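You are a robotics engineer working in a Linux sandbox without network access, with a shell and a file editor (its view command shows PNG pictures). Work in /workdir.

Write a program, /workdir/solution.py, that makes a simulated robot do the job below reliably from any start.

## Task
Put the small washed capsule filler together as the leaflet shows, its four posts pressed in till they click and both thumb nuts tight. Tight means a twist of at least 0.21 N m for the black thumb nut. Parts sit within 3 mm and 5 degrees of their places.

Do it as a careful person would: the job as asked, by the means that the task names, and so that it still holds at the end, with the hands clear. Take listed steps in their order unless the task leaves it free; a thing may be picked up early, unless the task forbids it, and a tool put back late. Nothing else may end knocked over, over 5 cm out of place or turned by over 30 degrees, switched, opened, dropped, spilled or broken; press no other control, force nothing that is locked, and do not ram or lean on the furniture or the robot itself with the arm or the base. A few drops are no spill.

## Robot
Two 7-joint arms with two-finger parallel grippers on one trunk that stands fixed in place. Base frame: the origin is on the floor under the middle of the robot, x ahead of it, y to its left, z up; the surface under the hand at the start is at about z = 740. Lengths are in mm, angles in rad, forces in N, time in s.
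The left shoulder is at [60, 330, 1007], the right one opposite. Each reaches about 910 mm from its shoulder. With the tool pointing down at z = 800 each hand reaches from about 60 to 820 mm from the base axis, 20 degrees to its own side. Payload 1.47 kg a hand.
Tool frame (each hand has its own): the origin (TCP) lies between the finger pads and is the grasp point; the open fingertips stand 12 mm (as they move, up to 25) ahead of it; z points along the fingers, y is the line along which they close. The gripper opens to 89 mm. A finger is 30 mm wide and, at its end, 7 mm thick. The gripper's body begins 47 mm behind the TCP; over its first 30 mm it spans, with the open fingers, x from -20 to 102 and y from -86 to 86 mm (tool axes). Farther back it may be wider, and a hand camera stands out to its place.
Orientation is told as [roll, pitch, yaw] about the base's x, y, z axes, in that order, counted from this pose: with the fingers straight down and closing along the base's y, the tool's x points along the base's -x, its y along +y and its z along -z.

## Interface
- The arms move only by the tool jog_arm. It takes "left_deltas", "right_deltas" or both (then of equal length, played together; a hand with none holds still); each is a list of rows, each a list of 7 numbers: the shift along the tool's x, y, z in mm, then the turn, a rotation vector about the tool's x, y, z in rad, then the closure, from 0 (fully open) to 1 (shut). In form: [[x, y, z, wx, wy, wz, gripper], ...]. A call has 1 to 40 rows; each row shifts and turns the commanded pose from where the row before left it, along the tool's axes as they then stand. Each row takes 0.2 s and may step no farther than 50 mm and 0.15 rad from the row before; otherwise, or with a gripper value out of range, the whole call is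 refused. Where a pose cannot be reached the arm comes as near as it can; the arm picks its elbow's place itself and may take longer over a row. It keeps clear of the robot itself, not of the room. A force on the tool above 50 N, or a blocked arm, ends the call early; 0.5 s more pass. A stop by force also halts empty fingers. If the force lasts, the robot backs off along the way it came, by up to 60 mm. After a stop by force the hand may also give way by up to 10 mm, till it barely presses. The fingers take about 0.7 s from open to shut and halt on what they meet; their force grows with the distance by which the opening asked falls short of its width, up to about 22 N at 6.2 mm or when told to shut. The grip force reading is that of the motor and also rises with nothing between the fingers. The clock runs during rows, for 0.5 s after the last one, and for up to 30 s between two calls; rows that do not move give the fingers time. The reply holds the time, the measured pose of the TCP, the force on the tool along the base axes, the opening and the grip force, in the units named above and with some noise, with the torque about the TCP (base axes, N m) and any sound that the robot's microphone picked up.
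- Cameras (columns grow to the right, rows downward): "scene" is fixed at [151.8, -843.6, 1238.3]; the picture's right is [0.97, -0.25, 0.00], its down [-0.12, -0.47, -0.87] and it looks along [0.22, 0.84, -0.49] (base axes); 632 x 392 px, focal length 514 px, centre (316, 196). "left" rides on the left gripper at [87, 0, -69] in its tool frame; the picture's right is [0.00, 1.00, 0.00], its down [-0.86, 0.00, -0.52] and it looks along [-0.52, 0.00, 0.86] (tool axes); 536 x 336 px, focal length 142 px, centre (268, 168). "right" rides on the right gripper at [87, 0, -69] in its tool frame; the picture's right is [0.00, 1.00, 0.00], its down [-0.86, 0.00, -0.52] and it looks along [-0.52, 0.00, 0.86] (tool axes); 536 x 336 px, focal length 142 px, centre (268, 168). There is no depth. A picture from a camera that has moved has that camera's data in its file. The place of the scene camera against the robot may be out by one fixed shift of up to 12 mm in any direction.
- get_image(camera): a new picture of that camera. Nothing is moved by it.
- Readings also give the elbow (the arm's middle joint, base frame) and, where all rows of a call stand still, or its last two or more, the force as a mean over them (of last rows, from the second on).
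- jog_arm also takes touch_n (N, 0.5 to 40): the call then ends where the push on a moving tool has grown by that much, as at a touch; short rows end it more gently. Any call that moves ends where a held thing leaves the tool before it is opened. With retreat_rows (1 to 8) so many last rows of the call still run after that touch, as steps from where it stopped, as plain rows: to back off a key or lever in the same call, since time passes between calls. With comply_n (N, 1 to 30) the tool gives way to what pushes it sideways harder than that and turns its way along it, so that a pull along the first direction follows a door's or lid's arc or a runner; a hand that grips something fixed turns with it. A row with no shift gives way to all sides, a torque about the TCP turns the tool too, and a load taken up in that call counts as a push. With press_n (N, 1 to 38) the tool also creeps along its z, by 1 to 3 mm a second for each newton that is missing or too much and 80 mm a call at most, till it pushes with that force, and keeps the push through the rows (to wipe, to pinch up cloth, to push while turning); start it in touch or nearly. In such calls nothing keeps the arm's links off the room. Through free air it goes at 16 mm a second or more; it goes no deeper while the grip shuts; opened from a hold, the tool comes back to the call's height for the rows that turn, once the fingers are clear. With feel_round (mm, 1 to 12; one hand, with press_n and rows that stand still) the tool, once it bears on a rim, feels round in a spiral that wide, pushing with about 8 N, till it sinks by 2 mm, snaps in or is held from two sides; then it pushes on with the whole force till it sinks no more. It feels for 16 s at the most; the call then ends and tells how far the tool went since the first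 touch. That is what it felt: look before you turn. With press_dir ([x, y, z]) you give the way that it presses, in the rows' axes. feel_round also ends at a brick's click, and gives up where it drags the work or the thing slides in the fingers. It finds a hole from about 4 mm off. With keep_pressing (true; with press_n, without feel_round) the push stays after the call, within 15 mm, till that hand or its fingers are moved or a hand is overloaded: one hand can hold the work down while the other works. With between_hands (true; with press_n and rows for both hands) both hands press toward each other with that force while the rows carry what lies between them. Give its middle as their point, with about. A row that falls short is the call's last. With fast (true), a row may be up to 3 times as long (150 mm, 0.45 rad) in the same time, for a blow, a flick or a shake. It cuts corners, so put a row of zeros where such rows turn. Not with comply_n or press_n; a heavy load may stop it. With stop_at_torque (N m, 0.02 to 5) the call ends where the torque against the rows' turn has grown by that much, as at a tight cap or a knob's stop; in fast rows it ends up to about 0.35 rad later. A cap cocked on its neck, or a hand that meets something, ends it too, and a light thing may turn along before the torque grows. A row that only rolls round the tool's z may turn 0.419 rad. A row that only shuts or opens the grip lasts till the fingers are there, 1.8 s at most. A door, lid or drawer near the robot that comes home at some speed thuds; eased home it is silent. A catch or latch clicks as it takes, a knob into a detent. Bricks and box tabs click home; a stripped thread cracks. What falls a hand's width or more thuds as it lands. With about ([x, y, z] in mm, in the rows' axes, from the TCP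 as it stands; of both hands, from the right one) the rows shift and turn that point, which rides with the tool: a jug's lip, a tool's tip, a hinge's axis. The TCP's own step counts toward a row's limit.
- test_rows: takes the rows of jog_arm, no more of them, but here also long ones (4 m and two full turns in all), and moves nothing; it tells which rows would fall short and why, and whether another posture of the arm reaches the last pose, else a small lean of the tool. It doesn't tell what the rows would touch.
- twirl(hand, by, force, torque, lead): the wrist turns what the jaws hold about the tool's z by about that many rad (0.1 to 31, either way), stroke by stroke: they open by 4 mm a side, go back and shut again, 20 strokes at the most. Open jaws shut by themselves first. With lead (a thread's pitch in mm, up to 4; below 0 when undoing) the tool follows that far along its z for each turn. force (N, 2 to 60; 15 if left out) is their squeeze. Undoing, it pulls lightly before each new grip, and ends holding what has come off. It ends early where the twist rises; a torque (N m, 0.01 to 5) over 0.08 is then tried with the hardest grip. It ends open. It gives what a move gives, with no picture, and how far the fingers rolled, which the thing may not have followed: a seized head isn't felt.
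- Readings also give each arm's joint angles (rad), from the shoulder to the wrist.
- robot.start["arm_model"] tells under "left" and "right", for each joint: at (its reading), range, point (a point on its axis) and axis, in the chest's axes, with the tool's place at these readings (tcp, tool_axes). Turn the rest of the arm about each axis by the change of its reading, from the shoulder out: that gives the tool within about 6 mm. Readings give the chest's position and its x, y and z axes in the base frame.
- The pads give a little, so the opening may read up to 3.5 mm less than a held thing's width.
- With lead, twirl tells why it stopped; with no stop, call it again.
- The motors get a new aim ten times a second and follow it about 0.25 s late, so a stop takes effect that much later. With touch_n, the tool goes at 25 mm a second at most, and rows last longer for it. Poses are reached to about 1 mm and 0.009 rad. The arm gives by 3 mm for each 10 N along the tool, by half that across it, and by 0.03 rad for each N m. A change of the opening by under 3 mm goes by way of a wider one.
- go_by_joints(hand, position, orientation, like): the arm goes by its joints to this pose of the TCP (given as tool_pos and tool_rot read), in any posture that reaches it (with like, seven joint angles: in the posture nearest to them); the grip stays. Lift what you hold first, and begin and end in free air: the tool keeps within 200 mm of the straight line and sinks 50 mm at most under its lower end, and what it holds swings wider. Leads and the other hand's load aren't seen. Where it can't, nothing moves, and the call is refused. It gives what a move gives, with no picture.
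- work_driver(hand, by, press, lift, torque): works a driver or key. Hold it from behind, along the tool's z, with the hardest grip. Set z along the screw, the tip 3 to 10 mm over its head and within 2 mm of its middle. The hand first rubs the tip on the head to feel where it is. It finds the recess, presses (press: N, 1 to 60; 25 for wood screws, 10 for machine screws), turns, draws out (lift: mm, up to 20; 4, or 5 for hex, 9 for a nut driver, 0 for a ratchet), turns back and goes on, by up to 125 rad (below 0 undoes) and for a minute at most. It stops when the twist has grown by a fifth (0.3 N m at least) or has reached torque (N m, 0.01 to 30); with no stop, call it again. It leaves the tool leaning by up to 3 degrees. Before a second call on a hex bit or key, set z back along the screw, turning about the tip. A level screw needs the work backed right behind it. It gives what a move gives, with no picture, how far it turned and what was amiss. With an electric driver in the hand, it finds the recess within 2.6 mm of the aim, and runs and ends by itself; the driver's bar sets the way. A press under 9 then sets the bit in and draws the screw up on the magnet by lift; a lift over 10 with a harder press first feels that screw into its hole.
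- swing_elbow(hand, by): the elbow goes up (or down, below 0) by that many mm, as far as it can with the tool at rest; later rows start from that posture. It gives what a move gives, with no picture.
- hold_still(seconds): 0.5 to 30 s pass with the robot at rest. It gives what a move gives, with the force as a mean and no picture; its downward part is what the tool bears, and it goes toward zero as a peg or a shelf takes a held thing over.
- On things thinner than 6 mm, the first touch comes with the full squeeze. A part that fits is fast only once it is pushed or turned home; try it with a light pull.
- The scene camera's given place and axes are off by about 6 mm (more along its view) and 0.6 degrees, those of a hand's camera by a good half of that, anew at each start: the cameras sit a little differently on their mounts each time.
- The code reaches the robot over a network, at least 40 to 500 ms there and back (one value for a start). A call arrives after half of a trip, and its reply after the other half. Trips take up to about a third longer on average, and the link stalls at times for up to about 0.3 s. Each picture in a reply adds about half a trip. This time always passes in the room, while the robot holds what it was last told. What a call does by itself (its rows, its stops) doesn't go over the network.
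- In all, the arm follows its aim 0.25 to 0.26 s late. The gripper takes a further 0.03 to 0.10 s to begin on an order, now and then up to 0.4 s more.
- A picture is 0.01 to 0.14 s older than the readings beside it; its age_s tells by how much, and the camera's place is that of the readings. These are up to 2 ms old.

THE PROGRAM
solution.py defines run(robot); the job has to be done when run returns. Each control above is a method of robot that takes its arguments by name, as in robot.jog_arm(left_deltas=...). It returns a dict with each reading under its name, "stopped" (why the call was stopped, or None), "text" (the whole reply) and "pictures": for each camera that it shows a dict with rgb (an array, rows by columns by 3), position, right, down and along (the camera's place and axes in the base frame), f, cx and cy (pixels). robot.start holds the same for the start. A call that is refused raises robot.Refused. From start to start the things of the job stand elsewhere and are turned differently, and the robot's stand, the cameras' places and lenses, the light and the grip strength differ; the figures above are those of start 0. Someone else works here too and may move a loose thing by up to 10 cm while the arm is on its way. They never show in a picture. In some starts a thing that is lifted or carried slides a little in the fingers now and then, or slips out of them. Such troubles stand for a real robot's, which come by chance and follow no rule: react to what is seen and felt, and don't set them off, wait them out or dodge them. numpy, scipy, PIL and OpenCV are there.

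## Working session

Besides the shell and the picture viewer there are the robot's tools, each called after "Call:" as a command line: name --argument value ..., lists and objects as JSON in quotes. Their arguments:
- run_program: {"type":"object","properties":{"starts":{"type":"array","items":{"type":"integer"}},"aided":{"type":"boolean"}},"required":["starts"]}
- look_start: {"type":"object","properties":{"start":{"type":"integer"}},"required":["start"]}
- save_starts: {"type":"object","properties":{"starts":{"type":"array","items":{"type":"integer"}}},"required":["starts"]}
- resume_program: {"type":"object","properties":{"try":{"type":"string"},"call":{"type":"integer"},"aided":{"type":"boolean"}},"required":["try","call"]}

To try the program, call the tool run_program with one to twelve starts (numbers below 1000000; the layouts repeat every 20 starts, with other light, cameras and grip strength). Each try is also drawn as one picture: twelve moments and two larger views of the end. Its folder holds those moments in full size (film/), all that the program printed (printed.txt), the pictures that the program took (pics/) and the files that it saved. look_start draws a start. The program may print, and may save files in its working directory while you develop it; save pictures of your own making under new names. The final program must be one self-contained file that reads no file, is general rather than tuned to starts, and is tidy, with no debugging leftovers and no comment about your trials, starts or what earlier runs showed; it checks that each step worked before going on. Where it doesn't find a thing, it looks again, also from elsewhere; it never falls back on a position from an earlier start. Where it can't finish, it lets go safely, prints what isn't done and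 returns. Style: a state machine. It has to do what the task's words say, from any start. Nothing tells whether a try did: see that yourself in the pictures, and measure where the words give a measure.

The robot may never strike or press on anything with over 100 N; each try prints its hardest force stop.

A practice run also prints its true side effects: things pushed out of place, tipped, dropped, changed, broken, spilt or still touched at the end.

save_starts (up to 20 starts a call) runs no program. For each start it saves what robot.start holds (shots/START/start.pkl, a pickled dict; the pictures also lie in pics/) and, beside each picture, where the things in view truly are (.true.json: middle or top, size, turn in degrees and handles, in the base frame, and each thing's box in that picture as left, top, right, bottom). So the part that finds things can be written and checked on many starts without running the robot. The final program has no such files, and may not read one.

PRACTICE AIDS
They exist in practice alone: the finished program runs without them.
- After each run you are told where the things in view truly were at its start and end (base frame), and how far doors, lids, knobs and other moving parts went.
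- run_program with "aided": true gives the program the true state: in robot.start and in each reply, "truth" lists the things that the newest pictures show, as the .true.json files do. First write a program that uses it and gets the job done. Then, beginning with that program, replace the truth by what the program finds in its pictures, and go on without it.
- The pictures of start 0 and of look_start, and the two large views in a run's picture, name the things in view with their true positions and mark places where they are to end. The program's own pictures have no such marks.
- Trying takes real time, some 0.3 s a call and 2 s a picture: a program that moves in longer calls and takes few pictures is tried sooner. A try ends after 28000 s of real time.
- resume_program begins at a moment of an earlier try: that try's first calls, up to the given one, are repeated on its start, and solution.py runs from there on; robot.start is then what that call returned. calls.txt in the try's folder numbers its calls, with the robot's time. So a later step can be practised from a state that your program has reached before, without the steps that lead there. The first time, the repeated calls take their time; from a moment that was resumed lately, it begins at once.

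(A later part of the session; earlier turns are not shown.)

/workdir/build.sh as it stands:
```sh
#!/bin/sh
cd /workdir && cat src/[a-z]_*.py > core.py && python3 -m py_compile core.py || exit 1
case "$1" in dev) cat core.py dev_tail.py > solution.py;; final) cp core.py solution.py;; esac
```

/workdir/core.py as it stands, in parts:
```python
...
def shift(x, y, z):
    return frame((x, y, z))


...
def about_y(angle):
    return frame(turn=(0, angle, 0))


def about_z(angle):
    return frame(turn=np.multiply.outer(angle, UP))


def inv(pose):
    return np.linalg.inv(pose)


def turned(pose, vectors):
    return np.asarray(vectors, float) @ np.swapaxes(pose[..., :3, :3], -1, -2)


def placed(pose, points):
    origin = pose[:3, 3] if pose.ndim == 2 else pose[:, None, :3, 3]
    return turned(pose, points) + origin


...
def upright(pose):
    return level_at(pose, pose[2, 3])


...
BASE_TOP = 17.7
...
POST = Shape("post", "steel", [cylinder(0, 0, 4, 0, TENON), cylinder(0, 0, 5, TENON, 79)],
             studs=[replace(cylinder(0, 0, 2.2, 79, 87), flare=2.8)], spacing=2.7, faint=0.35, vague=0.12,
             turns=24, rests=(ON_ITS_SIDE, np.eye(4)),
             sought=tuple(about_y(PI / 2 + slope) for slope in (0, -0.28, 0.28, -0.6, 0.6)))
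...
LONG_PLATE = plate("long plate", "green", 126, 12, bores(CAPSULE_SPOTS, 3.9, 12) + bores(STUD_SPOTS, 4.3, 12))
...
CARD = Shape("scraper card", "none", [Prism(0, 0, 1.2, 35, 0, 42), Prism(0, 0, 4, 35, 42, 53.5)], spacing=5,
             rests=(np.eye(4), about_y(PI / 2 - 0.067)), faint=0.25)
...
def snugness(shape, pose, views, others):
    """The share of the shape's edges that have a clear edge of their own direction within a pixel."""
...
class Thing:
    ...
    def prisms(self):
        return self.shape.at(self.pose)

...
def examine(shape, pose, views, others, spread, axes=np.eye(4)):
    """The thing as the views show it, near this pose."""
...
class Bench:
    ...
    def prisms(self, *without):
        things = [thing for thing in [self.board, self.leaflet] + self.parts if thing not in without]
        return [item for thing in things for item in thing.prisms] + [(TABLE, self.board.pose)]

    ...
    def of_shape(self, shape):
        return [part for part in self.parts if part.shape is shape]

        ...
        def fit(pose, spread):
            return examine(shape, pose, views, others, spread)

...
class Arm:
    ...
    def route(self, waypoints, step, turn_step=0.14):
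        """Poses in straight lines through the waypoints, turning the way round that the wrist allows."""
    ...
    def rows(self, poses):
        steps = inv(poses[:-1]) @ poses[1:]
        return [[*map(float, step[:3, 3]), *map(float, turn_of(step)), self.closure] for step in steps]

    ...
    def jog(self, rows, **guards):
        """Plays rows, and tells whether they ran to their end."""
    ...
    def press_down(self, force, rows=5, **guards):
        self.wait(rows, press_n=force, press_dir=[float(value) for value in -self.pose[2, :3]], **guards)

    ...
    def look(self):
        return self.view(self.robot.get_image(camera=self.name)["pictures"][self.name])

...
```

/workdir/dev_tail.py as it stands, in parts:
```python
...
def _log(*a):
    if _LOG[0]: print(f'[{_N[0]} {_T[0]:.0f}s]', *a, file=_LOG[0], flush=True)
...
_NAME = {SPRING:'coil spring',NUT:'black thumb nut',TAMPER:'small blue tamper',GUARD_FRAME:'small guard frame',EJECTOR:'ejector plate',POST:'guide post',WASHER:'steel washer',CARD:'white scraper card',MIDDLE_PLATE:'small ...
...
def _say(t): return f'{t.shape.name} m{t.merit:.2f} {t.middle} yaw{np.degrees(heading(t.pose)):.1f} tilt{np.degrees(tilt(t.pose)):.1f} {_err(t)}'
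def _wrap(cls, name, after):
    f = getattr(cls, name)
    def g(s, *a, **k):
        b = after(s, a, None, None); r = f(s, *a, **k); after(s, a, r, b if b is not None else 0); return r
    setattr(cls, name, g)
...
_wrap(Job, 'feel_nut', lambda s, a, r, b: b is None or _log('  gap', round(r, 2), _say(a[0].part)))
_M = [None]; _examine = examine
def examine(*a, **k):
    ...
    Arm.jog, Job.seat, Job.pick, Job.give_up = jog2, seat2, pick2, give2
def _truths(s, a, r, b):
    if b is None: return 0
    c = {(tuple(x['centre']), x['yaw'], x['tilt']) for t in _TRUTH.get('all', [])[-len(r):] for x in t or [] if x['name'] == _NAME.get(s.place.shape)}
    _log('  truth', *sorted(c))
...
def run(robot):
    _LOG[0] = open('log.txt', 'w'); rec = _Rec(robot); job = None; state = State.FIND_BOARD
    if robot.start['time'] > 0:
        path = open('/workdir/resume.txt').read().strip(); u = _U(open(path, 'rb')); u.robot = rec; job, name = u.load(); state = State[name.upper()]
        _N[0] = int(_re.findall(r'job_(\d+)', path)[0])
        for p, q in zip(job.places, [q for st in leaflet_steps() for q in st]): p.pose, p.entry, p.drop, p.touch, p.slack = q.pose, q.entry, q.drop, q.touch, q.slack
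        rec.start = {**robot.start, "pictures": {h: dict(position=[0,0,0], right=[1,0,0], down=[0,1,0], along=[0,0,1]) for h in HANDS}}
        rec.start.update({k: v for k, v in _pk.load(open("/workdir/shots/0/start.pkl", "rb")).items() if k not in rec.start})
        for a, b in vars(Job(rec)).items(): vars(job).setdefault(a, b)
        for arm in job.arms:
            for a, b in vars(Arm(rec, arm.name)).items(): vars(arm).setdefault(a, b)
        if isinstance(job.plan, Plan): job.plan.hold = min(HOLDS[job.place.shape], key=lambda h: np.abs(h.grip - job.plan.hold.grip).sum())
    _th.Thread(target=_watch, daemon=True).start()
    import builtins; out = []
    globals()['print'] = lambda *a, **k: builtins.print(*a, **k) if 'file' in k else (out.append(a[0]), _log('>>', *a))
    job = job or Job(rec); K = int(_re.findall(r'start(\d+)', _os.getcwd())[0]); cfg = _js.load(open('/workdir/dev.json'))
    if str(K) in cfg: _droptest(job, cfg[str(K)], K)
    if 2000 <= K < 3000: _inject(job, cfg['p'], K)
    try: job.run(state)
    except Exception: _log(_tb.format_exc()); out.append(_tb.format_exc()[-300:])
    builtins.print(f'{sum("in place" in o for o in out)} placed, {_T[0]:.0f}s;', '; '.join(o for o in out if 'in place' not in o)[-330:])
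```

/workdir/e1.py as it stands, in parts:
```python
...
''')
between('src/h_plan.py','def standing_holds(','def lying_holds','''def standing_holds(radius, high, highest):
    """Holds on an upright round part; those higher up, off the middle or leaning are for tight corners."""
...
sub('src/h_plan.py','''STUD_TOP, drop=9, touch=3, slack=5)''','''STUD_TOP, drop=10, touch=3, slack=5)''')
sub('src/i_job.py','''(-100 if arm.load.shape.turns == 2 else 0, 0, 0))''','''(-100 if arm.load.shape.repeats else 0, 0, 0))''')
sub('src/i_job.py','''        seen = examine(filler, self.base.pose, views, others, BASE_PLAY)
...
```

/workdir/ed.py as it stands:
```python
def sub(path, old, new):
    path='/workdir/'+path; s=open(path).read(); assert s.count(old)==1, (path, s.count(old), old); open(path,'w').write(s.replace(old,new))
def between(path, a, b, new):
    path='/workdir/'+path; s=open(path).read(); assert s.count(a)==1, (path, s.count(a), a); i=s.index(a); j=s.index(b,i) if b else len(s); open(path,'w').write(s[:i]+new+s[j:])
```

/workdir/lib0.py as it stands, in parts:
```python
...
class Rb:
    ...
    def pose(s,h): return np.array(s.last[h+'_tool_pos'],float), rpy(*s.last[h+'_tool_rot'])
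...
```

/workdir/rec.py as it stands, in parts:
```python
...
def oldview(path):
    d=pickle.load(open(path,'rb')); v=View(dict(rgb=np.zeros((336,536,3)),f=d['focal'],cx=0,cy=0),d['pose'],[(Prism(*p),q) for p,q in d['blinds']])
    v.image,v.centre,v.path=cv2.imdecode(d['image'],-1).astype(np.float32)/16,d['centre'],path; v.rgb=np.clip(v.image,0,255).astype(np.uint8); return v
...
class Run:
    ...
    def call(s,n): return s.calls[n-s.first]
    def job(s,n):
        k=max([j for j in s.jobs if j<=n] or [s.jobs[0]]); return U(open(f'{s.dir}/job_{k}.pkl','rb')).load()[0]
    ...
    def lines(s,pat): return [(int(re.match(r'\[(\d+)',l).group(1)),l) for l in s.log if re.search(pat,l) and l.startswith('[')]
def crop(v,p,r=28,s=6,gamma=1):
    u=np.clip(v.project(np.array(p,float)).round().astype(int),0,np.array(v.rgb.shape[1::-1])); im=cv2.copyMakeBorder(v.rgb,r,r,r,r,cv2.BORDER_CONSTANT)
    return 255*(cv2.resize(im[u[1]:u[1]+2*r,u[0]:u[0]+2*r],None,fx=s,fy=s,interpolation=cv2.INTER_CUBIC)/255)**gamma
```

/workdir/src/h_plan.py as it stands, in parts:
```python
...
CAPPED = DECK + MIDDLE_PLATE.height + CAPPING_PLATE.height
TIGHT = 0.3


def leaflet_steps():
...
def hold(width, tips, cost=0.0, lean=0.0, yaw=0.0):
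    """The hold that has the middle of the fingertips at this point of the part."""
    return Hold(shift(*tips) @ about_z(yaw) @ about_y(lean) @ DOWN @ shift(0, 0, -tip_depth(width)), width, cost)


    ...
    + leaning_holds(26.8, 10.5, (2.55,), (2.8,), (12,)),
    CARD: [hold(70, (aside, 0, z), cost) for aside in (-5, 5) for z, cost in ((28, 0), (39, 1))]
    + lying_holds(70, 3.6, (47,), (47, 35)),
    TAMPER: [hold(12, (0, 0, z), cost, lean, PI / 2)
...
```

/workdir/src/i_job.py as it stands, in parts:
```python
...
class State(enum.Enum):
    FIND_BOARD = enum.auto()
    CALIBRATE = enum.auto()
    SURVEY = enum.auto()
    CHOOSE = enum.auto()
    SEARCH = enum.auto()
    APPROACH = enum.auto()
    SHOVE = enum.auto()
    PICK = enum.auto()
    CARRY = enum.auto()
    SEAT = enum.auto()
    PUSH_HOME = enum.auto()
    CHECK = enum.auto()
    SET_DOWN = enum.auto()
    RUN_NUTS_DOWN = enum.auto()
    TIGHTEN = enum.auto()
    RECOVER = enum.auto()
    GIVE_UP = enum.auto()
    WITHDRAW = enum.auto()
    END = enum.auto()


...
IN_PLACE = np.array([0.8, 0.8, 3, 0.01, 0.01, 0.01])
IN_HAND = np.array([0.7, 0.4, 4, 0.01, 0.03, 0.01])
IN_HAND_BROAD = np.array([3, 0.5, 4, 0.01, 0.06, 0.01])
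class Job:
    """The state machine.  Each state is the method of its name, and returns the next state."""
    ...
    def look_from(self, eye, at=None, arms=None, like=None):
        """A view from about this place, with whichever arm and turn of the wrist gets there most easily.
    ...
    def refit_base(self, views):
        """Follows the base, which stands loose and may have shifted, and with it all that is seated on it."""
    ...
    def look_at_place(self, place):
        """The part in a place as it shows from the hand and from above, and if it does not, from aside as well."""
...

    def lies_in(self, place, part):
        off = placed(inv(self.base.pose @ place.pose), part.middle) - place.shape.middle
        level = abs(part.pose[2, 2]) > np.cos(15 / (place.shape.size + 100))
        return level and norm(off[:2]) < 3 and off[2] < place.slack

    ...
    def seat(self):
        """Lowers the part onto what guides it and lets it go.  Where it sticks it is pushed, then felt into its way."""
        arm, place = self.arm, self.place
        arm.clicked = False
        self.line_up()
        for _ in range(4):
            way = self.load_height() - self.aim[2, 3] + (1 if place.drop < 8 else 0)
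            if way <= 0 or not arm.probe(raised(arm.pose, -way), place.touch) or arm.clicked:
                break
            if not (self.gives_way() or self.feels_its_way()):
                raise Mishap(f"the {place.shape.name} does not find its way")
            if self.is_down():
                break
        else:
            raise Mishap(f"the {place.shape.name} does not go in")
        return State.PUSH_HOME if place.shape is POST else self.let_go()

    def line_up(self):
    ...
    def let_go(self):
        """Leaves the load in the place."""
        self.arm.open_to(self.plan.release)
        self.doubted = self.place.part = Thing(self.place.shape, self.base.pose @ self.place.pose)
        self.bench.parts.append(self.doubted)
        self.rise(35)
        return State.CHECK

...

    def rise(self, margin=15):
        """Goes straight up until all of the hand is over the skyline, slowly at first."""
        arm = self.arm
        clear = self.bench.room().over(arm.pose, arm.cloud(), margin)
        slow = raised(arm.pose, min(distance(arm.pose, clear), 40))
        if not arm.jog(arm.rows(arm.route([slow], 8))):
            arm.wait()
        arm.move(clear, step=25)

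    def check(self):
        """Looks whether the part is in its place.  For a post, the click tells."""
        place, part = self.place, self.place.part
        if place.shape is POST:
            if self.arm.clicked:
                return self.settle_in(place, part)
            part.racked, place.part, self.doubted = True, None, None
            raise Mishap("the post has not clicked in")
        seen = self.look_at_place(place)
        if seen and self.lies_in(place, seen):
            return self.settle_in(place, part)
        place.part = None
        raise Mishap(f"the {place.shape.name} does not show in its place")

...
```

View /workdir/g.png

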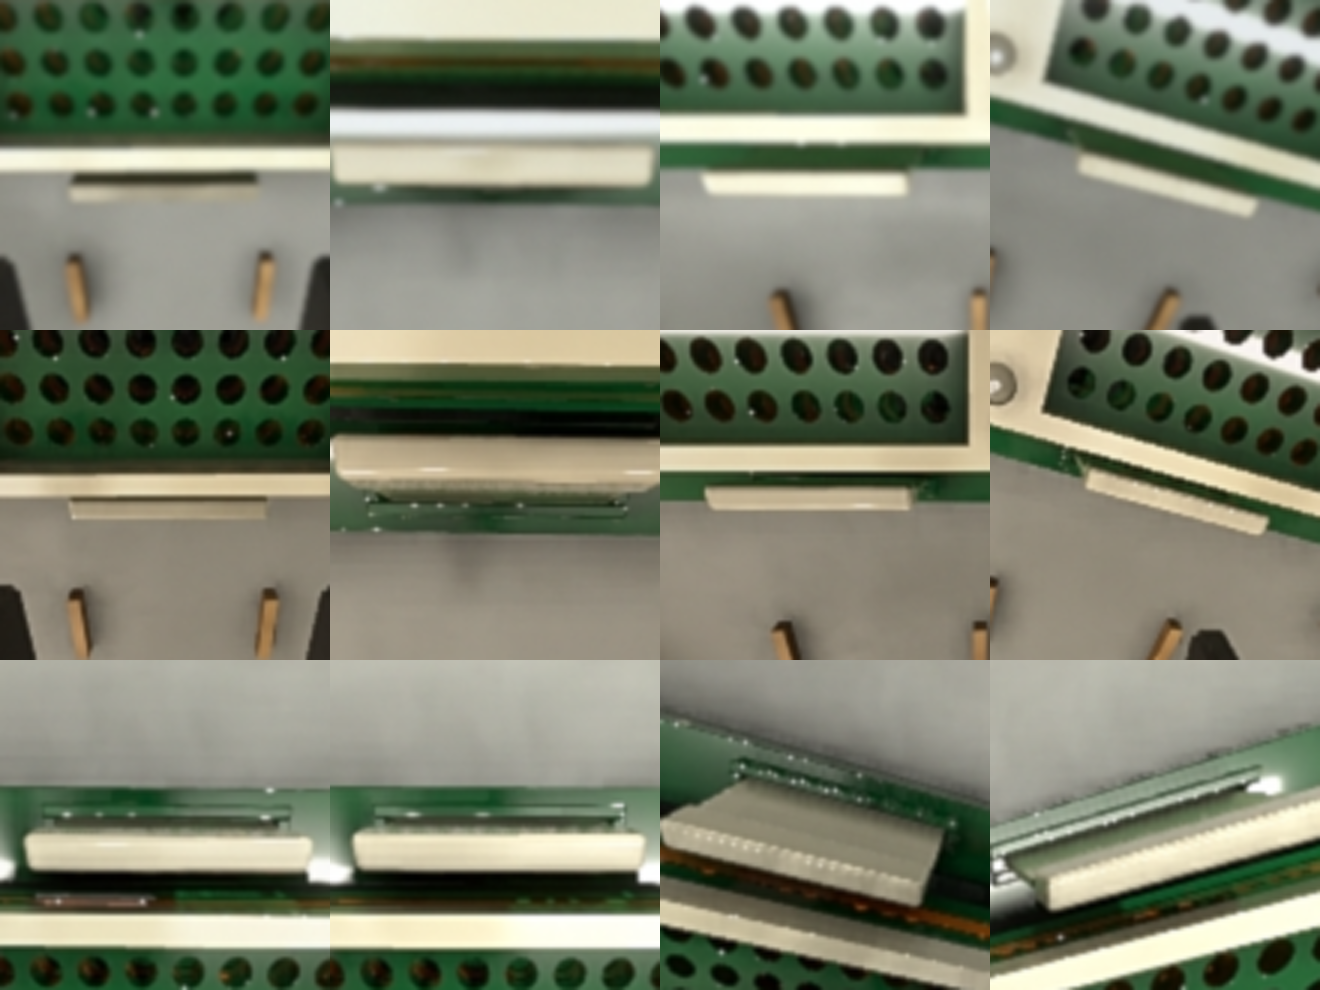

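```bash
cd /workdir; cat > a_.py <<'E'
from ed import *
J='src/i_job.py'
sub(J,"    PUSH_HOME = enum.auto()\n","    PUSH_HOME = enum.auto()\n    WEDGE = enum.auto()\n")
sub(J,"        return State.PUSH_HOME if place.shape is POST else self.let_go()\n","        return {POST: State.PUSH_HOME, CARD: State.WEDGE}.get(place.shape) or self.let_go()\n")
sub(J,"    def rise(self, margin=15):",'''    def wedge(self):
        """Turns the card until its ends bear on opposite sides of the wide slot, in which it would lean otherwise."""
        arm = self.arm
        foot = upright(arm.load_pose)
        turn = arm.rows(arm.route([foot @ about_z(0.055) @ inv(foot) @ arm.pose], 2, 0.015))
        arm.press_down(2, rows=3)
        arm.jog(turn)
        return self.let_go()

    def rise(self, margin=15):''')
sub('dev_tail.py',"def _truths(s, a, r, b):",'''def _cardtest(job, plan):
    check, wedge, res = Job.check, Job.wedge, []
    def wedge2(s): return wedge(s) if plan[0] == 'w' else s.let_go()
    def check2(s):
        place, part = s.place, s.place.part; n = _N[0]
        if place.shape is not CARD: return check(s)
        for aside in ((0, 0, 135), (-20, 75, 120), (-20, -75, 120)): s.look_from(part.middle + aside, part.middle)
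        t = [x for x in _TRUTH['t'] if x['name'] == _NAME[CARD]][0]; p = [x for x in _TRUTH['t'] if x['name'] == _NAME[LONG_PLATE]][0]
        r = f"{plan[0]}{'r' if s.part.racked else 'v'}:{t['tilt']}/{t['yaw'] - p['yaw']:.0f}/{t['centre'][0] - p['centre'][0] + 47:.0f}"; res.append(r); _log('CARDTEST', n, r, t['centre'], p['centre'], p['yaw'])
        s.refit_base([s.arm.look()]); plan.pop(0)
        if not plan: print(' '.join(res)); return State.WITHDRAW
        place.part = s.doubted = None; s.setbacks = s.misses = 0; s.shunned = []; part.racked = t['tilt'] <= 1
        return State.CHOOSE
    Job.check, Job.wedge, Job.lies_in = check2, wedge2, lambda *a: False
def _truths(s, a, r, b):''')
sub('dev_tail.py',"    if 2000 <= K < 3000:","    if cfg.get('card'): _cardtest(job, list(cfg['card']))\n    if 2000 <= K < 3000:")
E
python3 a_.py; ./build.sh dev; echo '{"p":0.25,"card":"wwwwwwnnnnwwwwnnnnwwww"}' > dev.json; grep -n "CHOOSE\|PICK" runs/035_start152/log.txt | tail -6; ls runs/035_start152/job_8*
```

```text
809:[803 1277s] PICK guard frame  cpu197 
832:[821 1304s] CHOOSE guard frame  cpu202 rss159/282
840:[829 1314s] PICK scraper card  cpu203 
867:[859 1359s] CHOOSE scraper card  cpu215 rss159/282
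879:[876 1384s] PICK tamper  cpu239 
902:[894 1435s] CHOOSE tamper  cpu242 rss160/282
runs/035_start152/job_803.pkl
runs/035_start152/job_807.pkl
runs/035_start152/job_821.pkl
runs/035_start152/job_829.pkl
runs/035_start152/job_833.pkl
runs/035_start152/job_859.pkl
runs/035_start152/job_876.pkl
runs/035_start152/job_881.pkl
runs/035_start152/job_894.pkl
```

```bash
cd /workdir; echo /workdir/runs/035_start152/job_821.pkl > resume.txt
```

```text
(no output)
```

Call:
resume_program --try "035_start152" --call 821 --aided true

```text
start 152: the program ran to its end; ended at 2574 s after 1047 calls; force stops 0; side effects: none; picture: runs/036_start152/film.png
truly, at the start (base frame, mm): coil spring middle [542.0, 161.0, 762.0], turned 157.0 degrees; coil spring middle [436.0, -231.0, 762.0], turned -23.0 degrees; coil spring middle [359.0, 120.0, 762.0], turned 56.0 degrees; coil spring middle [336.0, -266.0, 747.0], turned -2.0 degrees; ejector plate middle [480.0, 285.0, 772.0], turned -90.0 degrees; long hole plate middle [285.0, 60.0, 770.0], turned -90.0 degrees; small middle plate middle [275.0, 285.0, 768.0], turned -90.0 degrees; small capping plate middle [377.0, 285.0, 769.0], turned -90.0 degrees; small guard frame middle [270.0, -165.0, 770.0], turned -90.0 degrees; small blue tamper middle [506.0, -295.0, 758.0], turned -16.0 degrees; white scraper card middle [525.0, 60.0, 779.0], turned -90.0 degrees; guide post middle [345.0, -105.0, 795.0], turned -90.0 degrees; guide post middle [345.0, -145.0, 795.0], turned -90.0 degrees; guide post middle [345.0, -185.0, 795.0], turned -90.0 degrees; guide post middle [345.0, -225.0, 795.0], turned -90.0 degrees; black thumb nut middle [354.0, -53.0, 760.0], turned 53.0 degrees
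truly, at the end (base frame, mm): coil spring middle [420.0, 129.0, 785.0], turned 27.0 degrees; coil spring middle [428.0, -10.0, 785.0], turned 151.0 degrees; ejector plate middle [442.0, 61.0, 778.0], turned -87.0 degrees; long hole plate middle [442.0, 60.0, 801.0], turned -87.0 degrees; small middle plate middle [442.0, 60.0, 811.0], turned -87.0 degrees; small capping plate middle [442.0, 60.0, 820.0], turned -87.0 degrees; small guard frame middle [442.0, 60.0, 831.0], turned -87.0 degrees; small blue tamper middle [506.0, -295.0, 758.0], turned -16.0 degrees; white scraper card middle [395.0, 58.0, 797.0], turned -86.0 degrees; black thumb nut middle [448.0, -51.0, 816.0], turned -108.0 degrees; divider middle [565.0, -550.0, 774.0], turned 0.0 degrees; slotted block middle [565.0, -550.0, 750.0], turned 0.0 degrees; cloth tray middle [325.0, -775.0, 762.0], turned -90.0 degrees
0 placed, 2574s; seat: the scraper card does not find its way; wr:0/1/0 wr:0/1/0 wr:0/1/0 wr:0/1/0 wr:0/1/0 wr:0/1/0 nr:0/0/0 nr:0/0/1 nr:0/0/0 nr:0/0/1 wr:0/1/0 wr:0/1/0 wr:0/1/1 wr:0/1/0 nr:0/0/0 nr:0/0/0 nr:0/1/0 nr:0/0/0 wr:0/0/0 wr:0/1/0 wr:0/1/0 wr:0/1/0; not done: tamper
```

```bash
cd /workdir; echo '{"p":0.25}' > dev.json; cat > a_.py <<'E'
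import os; os.environ['OMP_NUM_THREADS']='1'
from rec import *
def judge(job,views,tag):
    card=job.bench.of_shape(CARD)[0]; home=job.base.pose@shift(-47,0,BASE_TOP); others=job.bench.prisms(card); out=[]; best=(-9,0)
    for lean in (-.12,0,.12):
        s=examine(CARD,home@shift(-5*lean,0,0)@about_y(lean),views,others,np.array([.3,.8,.3,.002,.002,.015]))
        bar=placed(inv(home)@s.pose,(0,0,48))[0]; sn=snugness(CARD,s.pose,views,others)
        out.append(f'{bar:5.1f}:{s.merit:.2f}/{sn:.2f}'); best=max(best,(s.merit+sn,bar))
    print(tag,len(views),*out,'-> %.1f'%best[1])
def vs(d,a,b): return [oldview(f'{d}/view_{k}.pkl') for k in range(a,b+1) if os.path.exists(f'{d}/view_{k}.pkl')]
d='runs/036_start152'; R=Run(d[5:])
for n,l in R.lines('CARDTEST')[::2]:
    a=int(l.split('CARDTEST')[1].split()[0]); m=min([j for j in R.jobs if j>=n] or [R.jobs[-1]])
    judge(R.job(m),vs(d,a+1,n),'new 0')
for d in sorted(glob.glob('runs/03[35]_*')):
    R=Run(d[5:])
    for n,_ in R.lines('CHECK scraper'):
        m=[k for k,l in R.lines('seen .* scraper') if k>n][0]
        t=R.call(m)[2]['truth']; t=[x for x in t if x['name']=='white scraper card'][0]
        judge(R.job(m),vs(d,n,m),d[5:]+' %d'%t['tilt'])
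d='runs/035_start157'; judge(Run(d[5:]).job(989),vs(d,992,1002),'157 appr 7')
E
python3 a_.py; grep -B22 -A3 "MISHAP" runs/036_start152/log.txt | sed 's/  */ /g' | cut -c1-170
```

```text
new 0 3  -6.9:0.10/0.19  -0.1:0.37/0.38   5.1:-0.00/0.10 -> -0.1
new 0 3  -6.6:0.14/0.20   0.2:0.39/0.42   5.3:-0.01/0.08 -> 0.2
new 0 3  -5.1:0.02/0.13  -0.4:0.36/0.38   6.5:0.07/0.18 -> -0.4
new 0 3  -6.8:0.09/0.18  -0.1:0.33/0.34   6.5:0.04/0.13 -> -0.1
new 0 3  -6.9:0.05/0.16  -0.1:0.35/0.31   6.5:0.08/0.18 -> -0.1
new 0 3  -4.4:0.01/0.10  -0.5:0.35/0.36   6.4:0.06/0.15 -> -0.5
new 0 3  -5.1:0.05/0.11  -0.2:0.38/0.38   6.7:0.12/0.19 -> -0.2
new 0 3  -4.9:0.07/0.15  -0.9:0.41/0.43   5.1:0.04/0.12 -> -0.9
new 0 3  -7.0:0.14/0.25   0.0:0.43/0.43   6.5:0.06/0.12 -> 0.0
new 0 3  -4.0:0.02/0.11  -0.8:0.38/0.35   6.1:0.10/0.15 -> -0.8
new 0 3  -4.9:0.06/0.14  -0.8:0.43/0.45   6.3:0.11/0.21 -> -0.8
033_start121 0 4  -6.1:0.04/0.07  -0.0:0.31/0.37   7.7:0.29/0.39 -> -0.0
033_start125 0 4  -4.6:-0.04/0.12  -0.3:0.29/0.32   6.7:0.24/0.26 -> -0.3
033_start128 0 4  -6.1:0.14/0.17   0.3:0.30/0.34   7.2:0.15/0.22 -> 0.3
033_start129 0 2  -4.8:0.13/0.15  -0.4:0.55/0.58   6.5:0.29/0.36 -> -0.4
033_start130 0 2  -3.4:0.12/0.21  -0.6:0.49/0.52   6.8:0.26/0.22 -> -0.6
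033_start133 7 4  -5.5:0.03/0.13  -0.6:0.06/0.19   5.6:0.30/0.30 -> 5.6
033_start134 4 4  -4.2:0.12/0.17   2.4:0.30/0.29   2.6:0.29/0.33 -> 2.6
033_start135 7 2  -5.3:0.44/0.49   0.8:0.35/0.15   4.2:0.05/0.14 -> -5.3
035_start135 0 2  -4.5:0.07/0.10   0.1:0.58/0.61   7.8:0.32/0.34 -> 0.1
035_start138 0 2  -5.0:-0.03/0.10  -0.1:0.54/0.57   6.9:0.30/0.34 -> -0.1
035_start142 0 4  -6.0:0.06/0.09  -0.1:0.38/0.37   6.7:0.18/0.24 -> -0.1
035_start144 0 4  -6.6:0.09/0.16   0.3:0.33/0.35   7.0:0.08/0.17 -> 0.3
035_start146 0 2  -6.8:0.10/0.26   0.3:0.56/0.61   7.4:0.33/0.43 -> 0.3
035_start149 0 2  -3.3:0.10/0.20  -0.6:0.54/0.55   6.2:0.28/0.35 -> -0.6
035_start152 0 4  -7.0:0.08/0.13  -0.4:0.34/0.37   6.9:0.20/0.20 -> -0.4
035_start156 0 4  -6.4:0.15/0.19   0.4:0.36/0.35   6.4:0.09/0.24 -> 0.4
035_start157 7 2  -3.2:0.24/0.30  -0.5:0.10/0.15   4.9:0.48/0.53 -> 4.9
035_start157 4 4  -4.1:0.16/0.21   2.6:0.25/0.26   3.3:0.23/0.25 -> 2.6
035_start159 0 4  -6.4:0.11/0.19   0.1:0.34/0.34   7.5:0.20/0.27 -> 0.1
157 appr 7 4  -4.1:0.16/0.21  -0.2:0.01/0.13   4.4:0.47/0.45 -> 4.4
[1039 1553s] confirm True scraper card m0.35 [397. 60.76 796.45] yaw-0.5 tilt0.0 err[ 0. 1.76 -0.55] true tilt 0
[1040 1553s] plan left direct hold 2 open 84 78 wind [3.81 3.81] goal [397. 60.76 769.7 ]
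[1040 1553s] PICK scraper card cpu40 
[1041 1555s] jog l 2 [392.2 59.8 848.8] [-0. -0. 3.13] F [-0.1 0. -0.5] M -0.02 w 83.8 
[1042 1556s] jog l 1 [392.9 61.2 849.7] [-0. -0. 3.13] F [-0.2 -0.1 -0.1] M 0.0 w 83.8 
[1043 1557s] jog l 1 [391.7 60.8 849.8] [-0. -0. 3.13] F [-0.6 0.4 0.2] M 0.02 w 83.8 
[1044 1560s] jog l 12 {'touch_n': 4} [391.8 61. 816.5] [-0.01 0.01 3.13] F [ 1.1 0.3 -0.6] M 0.01 w 83.8 
[1045 1562s] jog l 2 [391.9 60.9 816.7] [-0.01 0.01 3.13] F [-1.6 0.9 3.4] M -0.03 w 70.0 
[1046 1563s] jog l 4 [392.1 62. 843.1] [-0. 0.01 3.13] F [-0.7 1.4 -0.3] M 0.01 w 70.0 
[1046 1563s] CARRY scraper card cpu40 
[1047 1565s] jog l 7 [392. 60. 910.1] [ 0. -0. 3.13] F [ 0.8 -1.2 0.9] M -0.03 w 70.0 
[1048 1565s] load shift [0. 0. 0.] [0. 0. 0.] scraper card m0.42 [394.65 59.94 887.61] yaw-180.0 tilt0.5 err[-3.35 -0.06 -2.39] true tilt 1 | before err[-0.96 -0.08 -0.17
[1050 1568s] jog l 2 [356.1 27.1 900.7] [0. 0. 2.88] F [-0.2 0.1 -0.8] M 0.01 w 70.0 
[1053 1570s] jog l 3 [353.4 123.8 900.2] [-0. -0.01 3.14] F [-0.2 0. 0.1] M -0.02 w 70.0 
[1054 1570s] base [443.79 59.84 752. ] -0.01 moved 0.5 m0.93
[1054 1570s] SEAT scraper card cpu45 
[1055 1574s] jog l 3 [392.7 59.9 907.6] [ 0. 0.01 -3.14] F [-1.8 0.4 0.1] M -0.02 w 70.0 
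[1056 1576s] jog l 5 [391. 59.9 854. ] [0. 0. 3.14] F [-0.7 0.5 -0.3] M -0.01 w 70.0 
[1057 1578s] jog l 6 {'touch_n': 3} [392. 60.2 831. ] [0. 0. 3.14] F [-1. 0. 0.4] M 0.01 w 70.0 
[1058 1580s] jog l 8 {'touch_n': 3} [391.8 59.4 822.6] [0. 0. 3.14] F [-0.9 0. 0.5] M 0.01 w 70.0 {'stopped': 'stopped in row 6 (left hand): the force on the tool changed
[1059 1582s] jog l 5 {'press_n': 5} [392. 59.5 822.5] [0. 0. 3.14] F [-1.1 0.3 4.5] M -0.02 w 70.0 
[1060 1587s] jog l 3 {'press_n': 5, 'feel_round': 4} [393.4 59.5 822.7] [-0. -0.01 3.14] F [0.9 0.3 0.1] M 0.01 w 70.0 {'stopped': 'stopped in row 3 (left hand): it sank 
[1060 1587s] MISHAP the scraper card does not find its way
[1060 1587s] >> seat: the scraper card does not find its way
[1060 1587s] RECOVER scraper card cpu45 
[1061 1589s] jog l 6 {'touch_n': 3} [393.5 59.5 834.5] [-0. -0.01 3.14] F [-0.1 0.2 0.2] M 0.0 w 70.0 
```

```bash
cd /workdir; cat > a_.py <<'E'
import os; os.environ['OMP_NUM_THREADS']='1'
from rec import *
import collections
C=collections.Counter()
for d in sorted(glob.glob('runs/03[3-6]_*')):
    R=Run(d[5:])
    for i,(name,k,r) in enumerate(R.calls):
        if name=='jog_arm' and 'feel_round' in k:
            h='left' if 'left_deltas' in k else 'right'; p=R.calls[i-1][2]
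            what=[l.split('SEAT')[1].split('cpu')[0].strip() for n,l in R.lines('] SEAT') if n<i+R.first][-1]
            print(d[5:],i+R.first,what,round(p[h+'_tool_pos'][2]-r[h+'_tool_pos'][2],1),r[h+'_force'][2],(r['stopped'] or '')[28:130],[v for a,v in r.items() if 'went' in a])
E
python3 a_.py | cut -c1-200 | awk '{k=$3; if (n[k]++<9) print}'
```

```text
033_start125 547 washer 14.2 0.7 ): it sank and bears again, or is held from two sides; the commanded pose is now the measured one [[-2.2, -1.9, -11.9]]
033_start125 968 scraper card 11.0 1.1 ): it sank and bears again, or is held from two sides; the commanded pose is now the measured one [[-2.6, -0.3, -10.0]]
033_start128 870 scraper card 12.1 0.9 : it sank and bears again, or is held from two sides; the commanded pose is now the measured one [[1.3, -0.5, -10.0]]
033_start129 535 washer 11.9 0.6 ): it sank and bears again, or is held from two sides; the commanded pose is now the measured one [[-0.1, -0.8, -10.0]]
033_start129 903 scraper card 11.9 0.1 : it sank and bears again, or is held from two sides; the commanded pose is now the measured one [[0.9, 0.1, -9.8]]
033_start134 464 long plate 12.4 1.9 ): it sank and bears again, or is held from two sides; the commanded pose is now the measured one [[0.1, -1.5, -12.4]]
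033_start134 529 washer 13.2 0.9 ): it sank and bears again, or is held from two sides; the commanded pose is now the measured one [[-0.9, 1.9, -11.4]]
033_start134 574 thumb nut 10.0 0.2 ): it sank and bears again, or is held from two sides; the commanded pose is now the measured one [[-0.1, -0.1, -7.3]]
033_start134 934 scraper card 12.6 6.5  [[-1.9, 0.6, -0.2]]
033_start135 147 post 2.9 6.0  [[-0.3, -0.1, -1.3]]
033_start138 479 washer 12.8 0.3 ): it sank and bears again, or is held from two sides; the commanded pose is now the measured one [[-2.6, 0.9, -10.6]]
034_start136 935 scraper card 11.8 1.3 ): it sank and bears again, or is held from two sides; the commanded pose is now the measured one [[1.8, -1.3, -10.0]]
035_start135 975 scraper card 0.3 0.5 : it sank and bears again, or is held from two sides; the commanded pose is now the measured one [[-3.2, 0.5, -0.2]]
035_start135 992 scraper card 11.8 0.9 : it sank and bears again, or is held from two sides; the commanded pose is now the measured one [[-2.6, 0.5, -9.9]]
035_start142 520 washer 12.2 2.0 ): it sank and bears again, or is held from two sides; the commanded pose is now the measured one [[-0.4, -0.6, -10.2]]
035_start142 948 scraper card 11.4 1.1 : it sank and bears again, or is held from two sides; the commanded pose is now the measured one [[-2.9, -0.7, -10.0]]
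035_start144 349 spring 54.7 -0.4 : it sank and bears again, or is held from two sides; the commanded pose is now the measured one [[-1.6, 0.3, -54.9]]
035_start144 545 washer 12.8 4.5  [[-2.8, -1.1, -0.8]]
035_start144 1037 scraper card 12.0 5.2  [[-0.4, 2.6, 0.0]]
035_start149 421 long plate 12.1 -0.4 ): it sank and bears again, or is held from two sides; the commanded pose is now the measured one [[-1.5, 0.0, -12.2]]
035_start149 570 thumb nut 10.4 -0.1 : it sank and bears again, or is held from two sides; the commanded pose is now the measured one [[-1.6, 2.0, -7.5]]
035_start157 209 post 11.0 0.9 ): it sank and bears again, or is held from two sides; the commanded pose is now the measured one [[-0.8, -0.6, -0.8]]
```

```bash
cd /workdir; cat > a_.py <<'E'
from ed import *
J='src/i_job.py'
sub(J,"IN_HAND = np","IN_SLOT = np.array([0.3, 0.8, 0.3, 0.002, 0.002, 0.015])\nIN_HAND = np")
sub(J,"    def lies_in(self, place, part):",'''    def look_at_card(self, card):
        """The card as it shows from above and from both its ends: upright, or leaning on a side of its slot."""
        def leaning(angle):
            return card.pose @ shift(-5 * angle, 0, 0) @ about_y(angle)

        eyes = turned(self.base.pose, [(0, 0, 135), (-20, 75, 120), (-20, -75, 120)]) + card.middle
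        views = [view for eye in eyes for view in self.look_from(eye, card.middle)]
        self.refit_base(views)
        others = self.bench.prisms(card)
        fits = [examine(CARD, leaning(angle), views, others, IN_SLOT) for angle in (-CARD_LEAN, 0, CARD_LEAN)]
        seen = max(fits, key=lambda fit: fit.merit + snugness(CARD, fit.pose, views, others))
        if seen.merit < 0.7 * CARD.faint:
            return None
        aside = placed(inv(card.pose) @ seen.pose, (0, 0, 48))[0]
        card.pose, card.racked = leaning(np.clip(aside / 43, -CARD_LEAN, CARD_LEAN)), True
        return card

    def lies_in(self, place, part):''')
sub(J,"np.cos(15 / (place.shape.size + 100))","np.cos(12 / (place.shape.size + 95))")
sub(J,"        seen = self.look_at_place(place)\n        if seen and self.lies_in","        seen = self.look_at_card(part) if place.shape is CARD else self.look_at_place(place)\n        if seen and self.lies_in")
sub('src/h_plan.py',"TIGHT = 0.3\n","TIGHT = 0.3\nCARD_LEAN = 0.12\n")
sub('src/h_plan.py',"""    CARD: [hold(70, (aside, 0, z), cost) for aside in (-5, 5) for z, cost in ((28, 0), (39, 1))]
""","""    CARD: [hold(70, (aside, 0, z), cost + 5 * abs(lean), lean) for lean in (0, -CARD_LEAN, CARD_LEAN)
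           for aside in (-5, 5) for z, cost in ((28, 0), (39, 1))]
""")
sub('dev_tail.py',"_M = [None]; _examine","_wrap(Job, 'look_at_card', lambda s, a, r, b: b is None or _log('  seen', r is not None, _say(a[0])))\n_M = [None]; _examine")
E
python3 a_.py; ./build.sh dev; awk 'length>120{print FILENAME": "FNR": "length}' src/*.py; sed -n 1,40p dbg.py | cut -c1-220; grep -n "CARD" src/i_job.py
```

```text
from rec import *
from t6 import offline
import time
def why(J,part,only=None):
    P=Planner(part,J.bench,J.arms,[]); out=[]
    for i,w in enumerate(HOLDS[part.shape]):
        best=None
        for tool in squared_up(part)@np.array(part.shape.symmetries())@w.grip:
            if tool[2,2]<-0.5 and abs(tool[2,1])<(0.14 if part.shape.turns>2 else 0.6):
                st=min(a.strain(tool) for a in J.arms); pts=placed(tool,gripper_skin(w.width+5.4)); g=P.room.solids.gaps(pts,steep=4); g=g.min(0) if g.ndim>1 else g
                c=(np.isfinite(st),round(g.min(),1),gripper_skin(w.width+5.4)[g.argmin()].round().astype(int).tolist(),pts[g.argmin()].round().astype(int).tolist())
                best=max(best,c) if best else c
        if best: out.append((best[0],best[1],i,*best[2:]))
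    for o in sorted(out,reverse=True)[:only or 5]: print('    ',*o)
def show(J):
    t=time.time(); p=J.make_plan()
    if p is None: print('  NONE',round(time.time()-t,1)); return
    print('  ','direct' if J.direct else 'VIA',p.arm.name,HOLDS[J.part.shape].index(p.hold),'cost',round(p.hold.cost,1),p.opening,p.release,'goal',p.goal[:3,3],p.goal[:3,2],'toolz',p.ends[:,:3,2].round(2).tolist(),round(
def truth(R,n,name):
    c={(tuple(x['centre']),x['yaw'],x['tilt']) for m in R.images() if n-16<m<=n for x in (lambda t:(t['things'] if isinstance(t,dict) else t) or [])(R.call(m)[2].get('truth')) if name in x['name']}
    return sorted(c)
205:        fits = [examine(CARD, leaning(angle), views, others, IN_SLOT) for angle in (-CARD_LEAN, 0, CARD_LEAN)]
206:        seen = max(fits, key=lambda fit: fit.merit + snugness(CARD, fit.pose, views, others))
207:        if seen.merit < 0.7 * CARD.faint:
210:        card.pose, card.racked = leaning(np.clip(aside / 43, -CARD_LEAN, CARD_LEAN)), True
502:        return {POST: State.PUSH_HOME, CARD: State.WEDGE}.get(place.shape) or self.let_go()
587:        seen = self.look_at_card(part) if place.shape is CARD else self.look_at_place(place)
```

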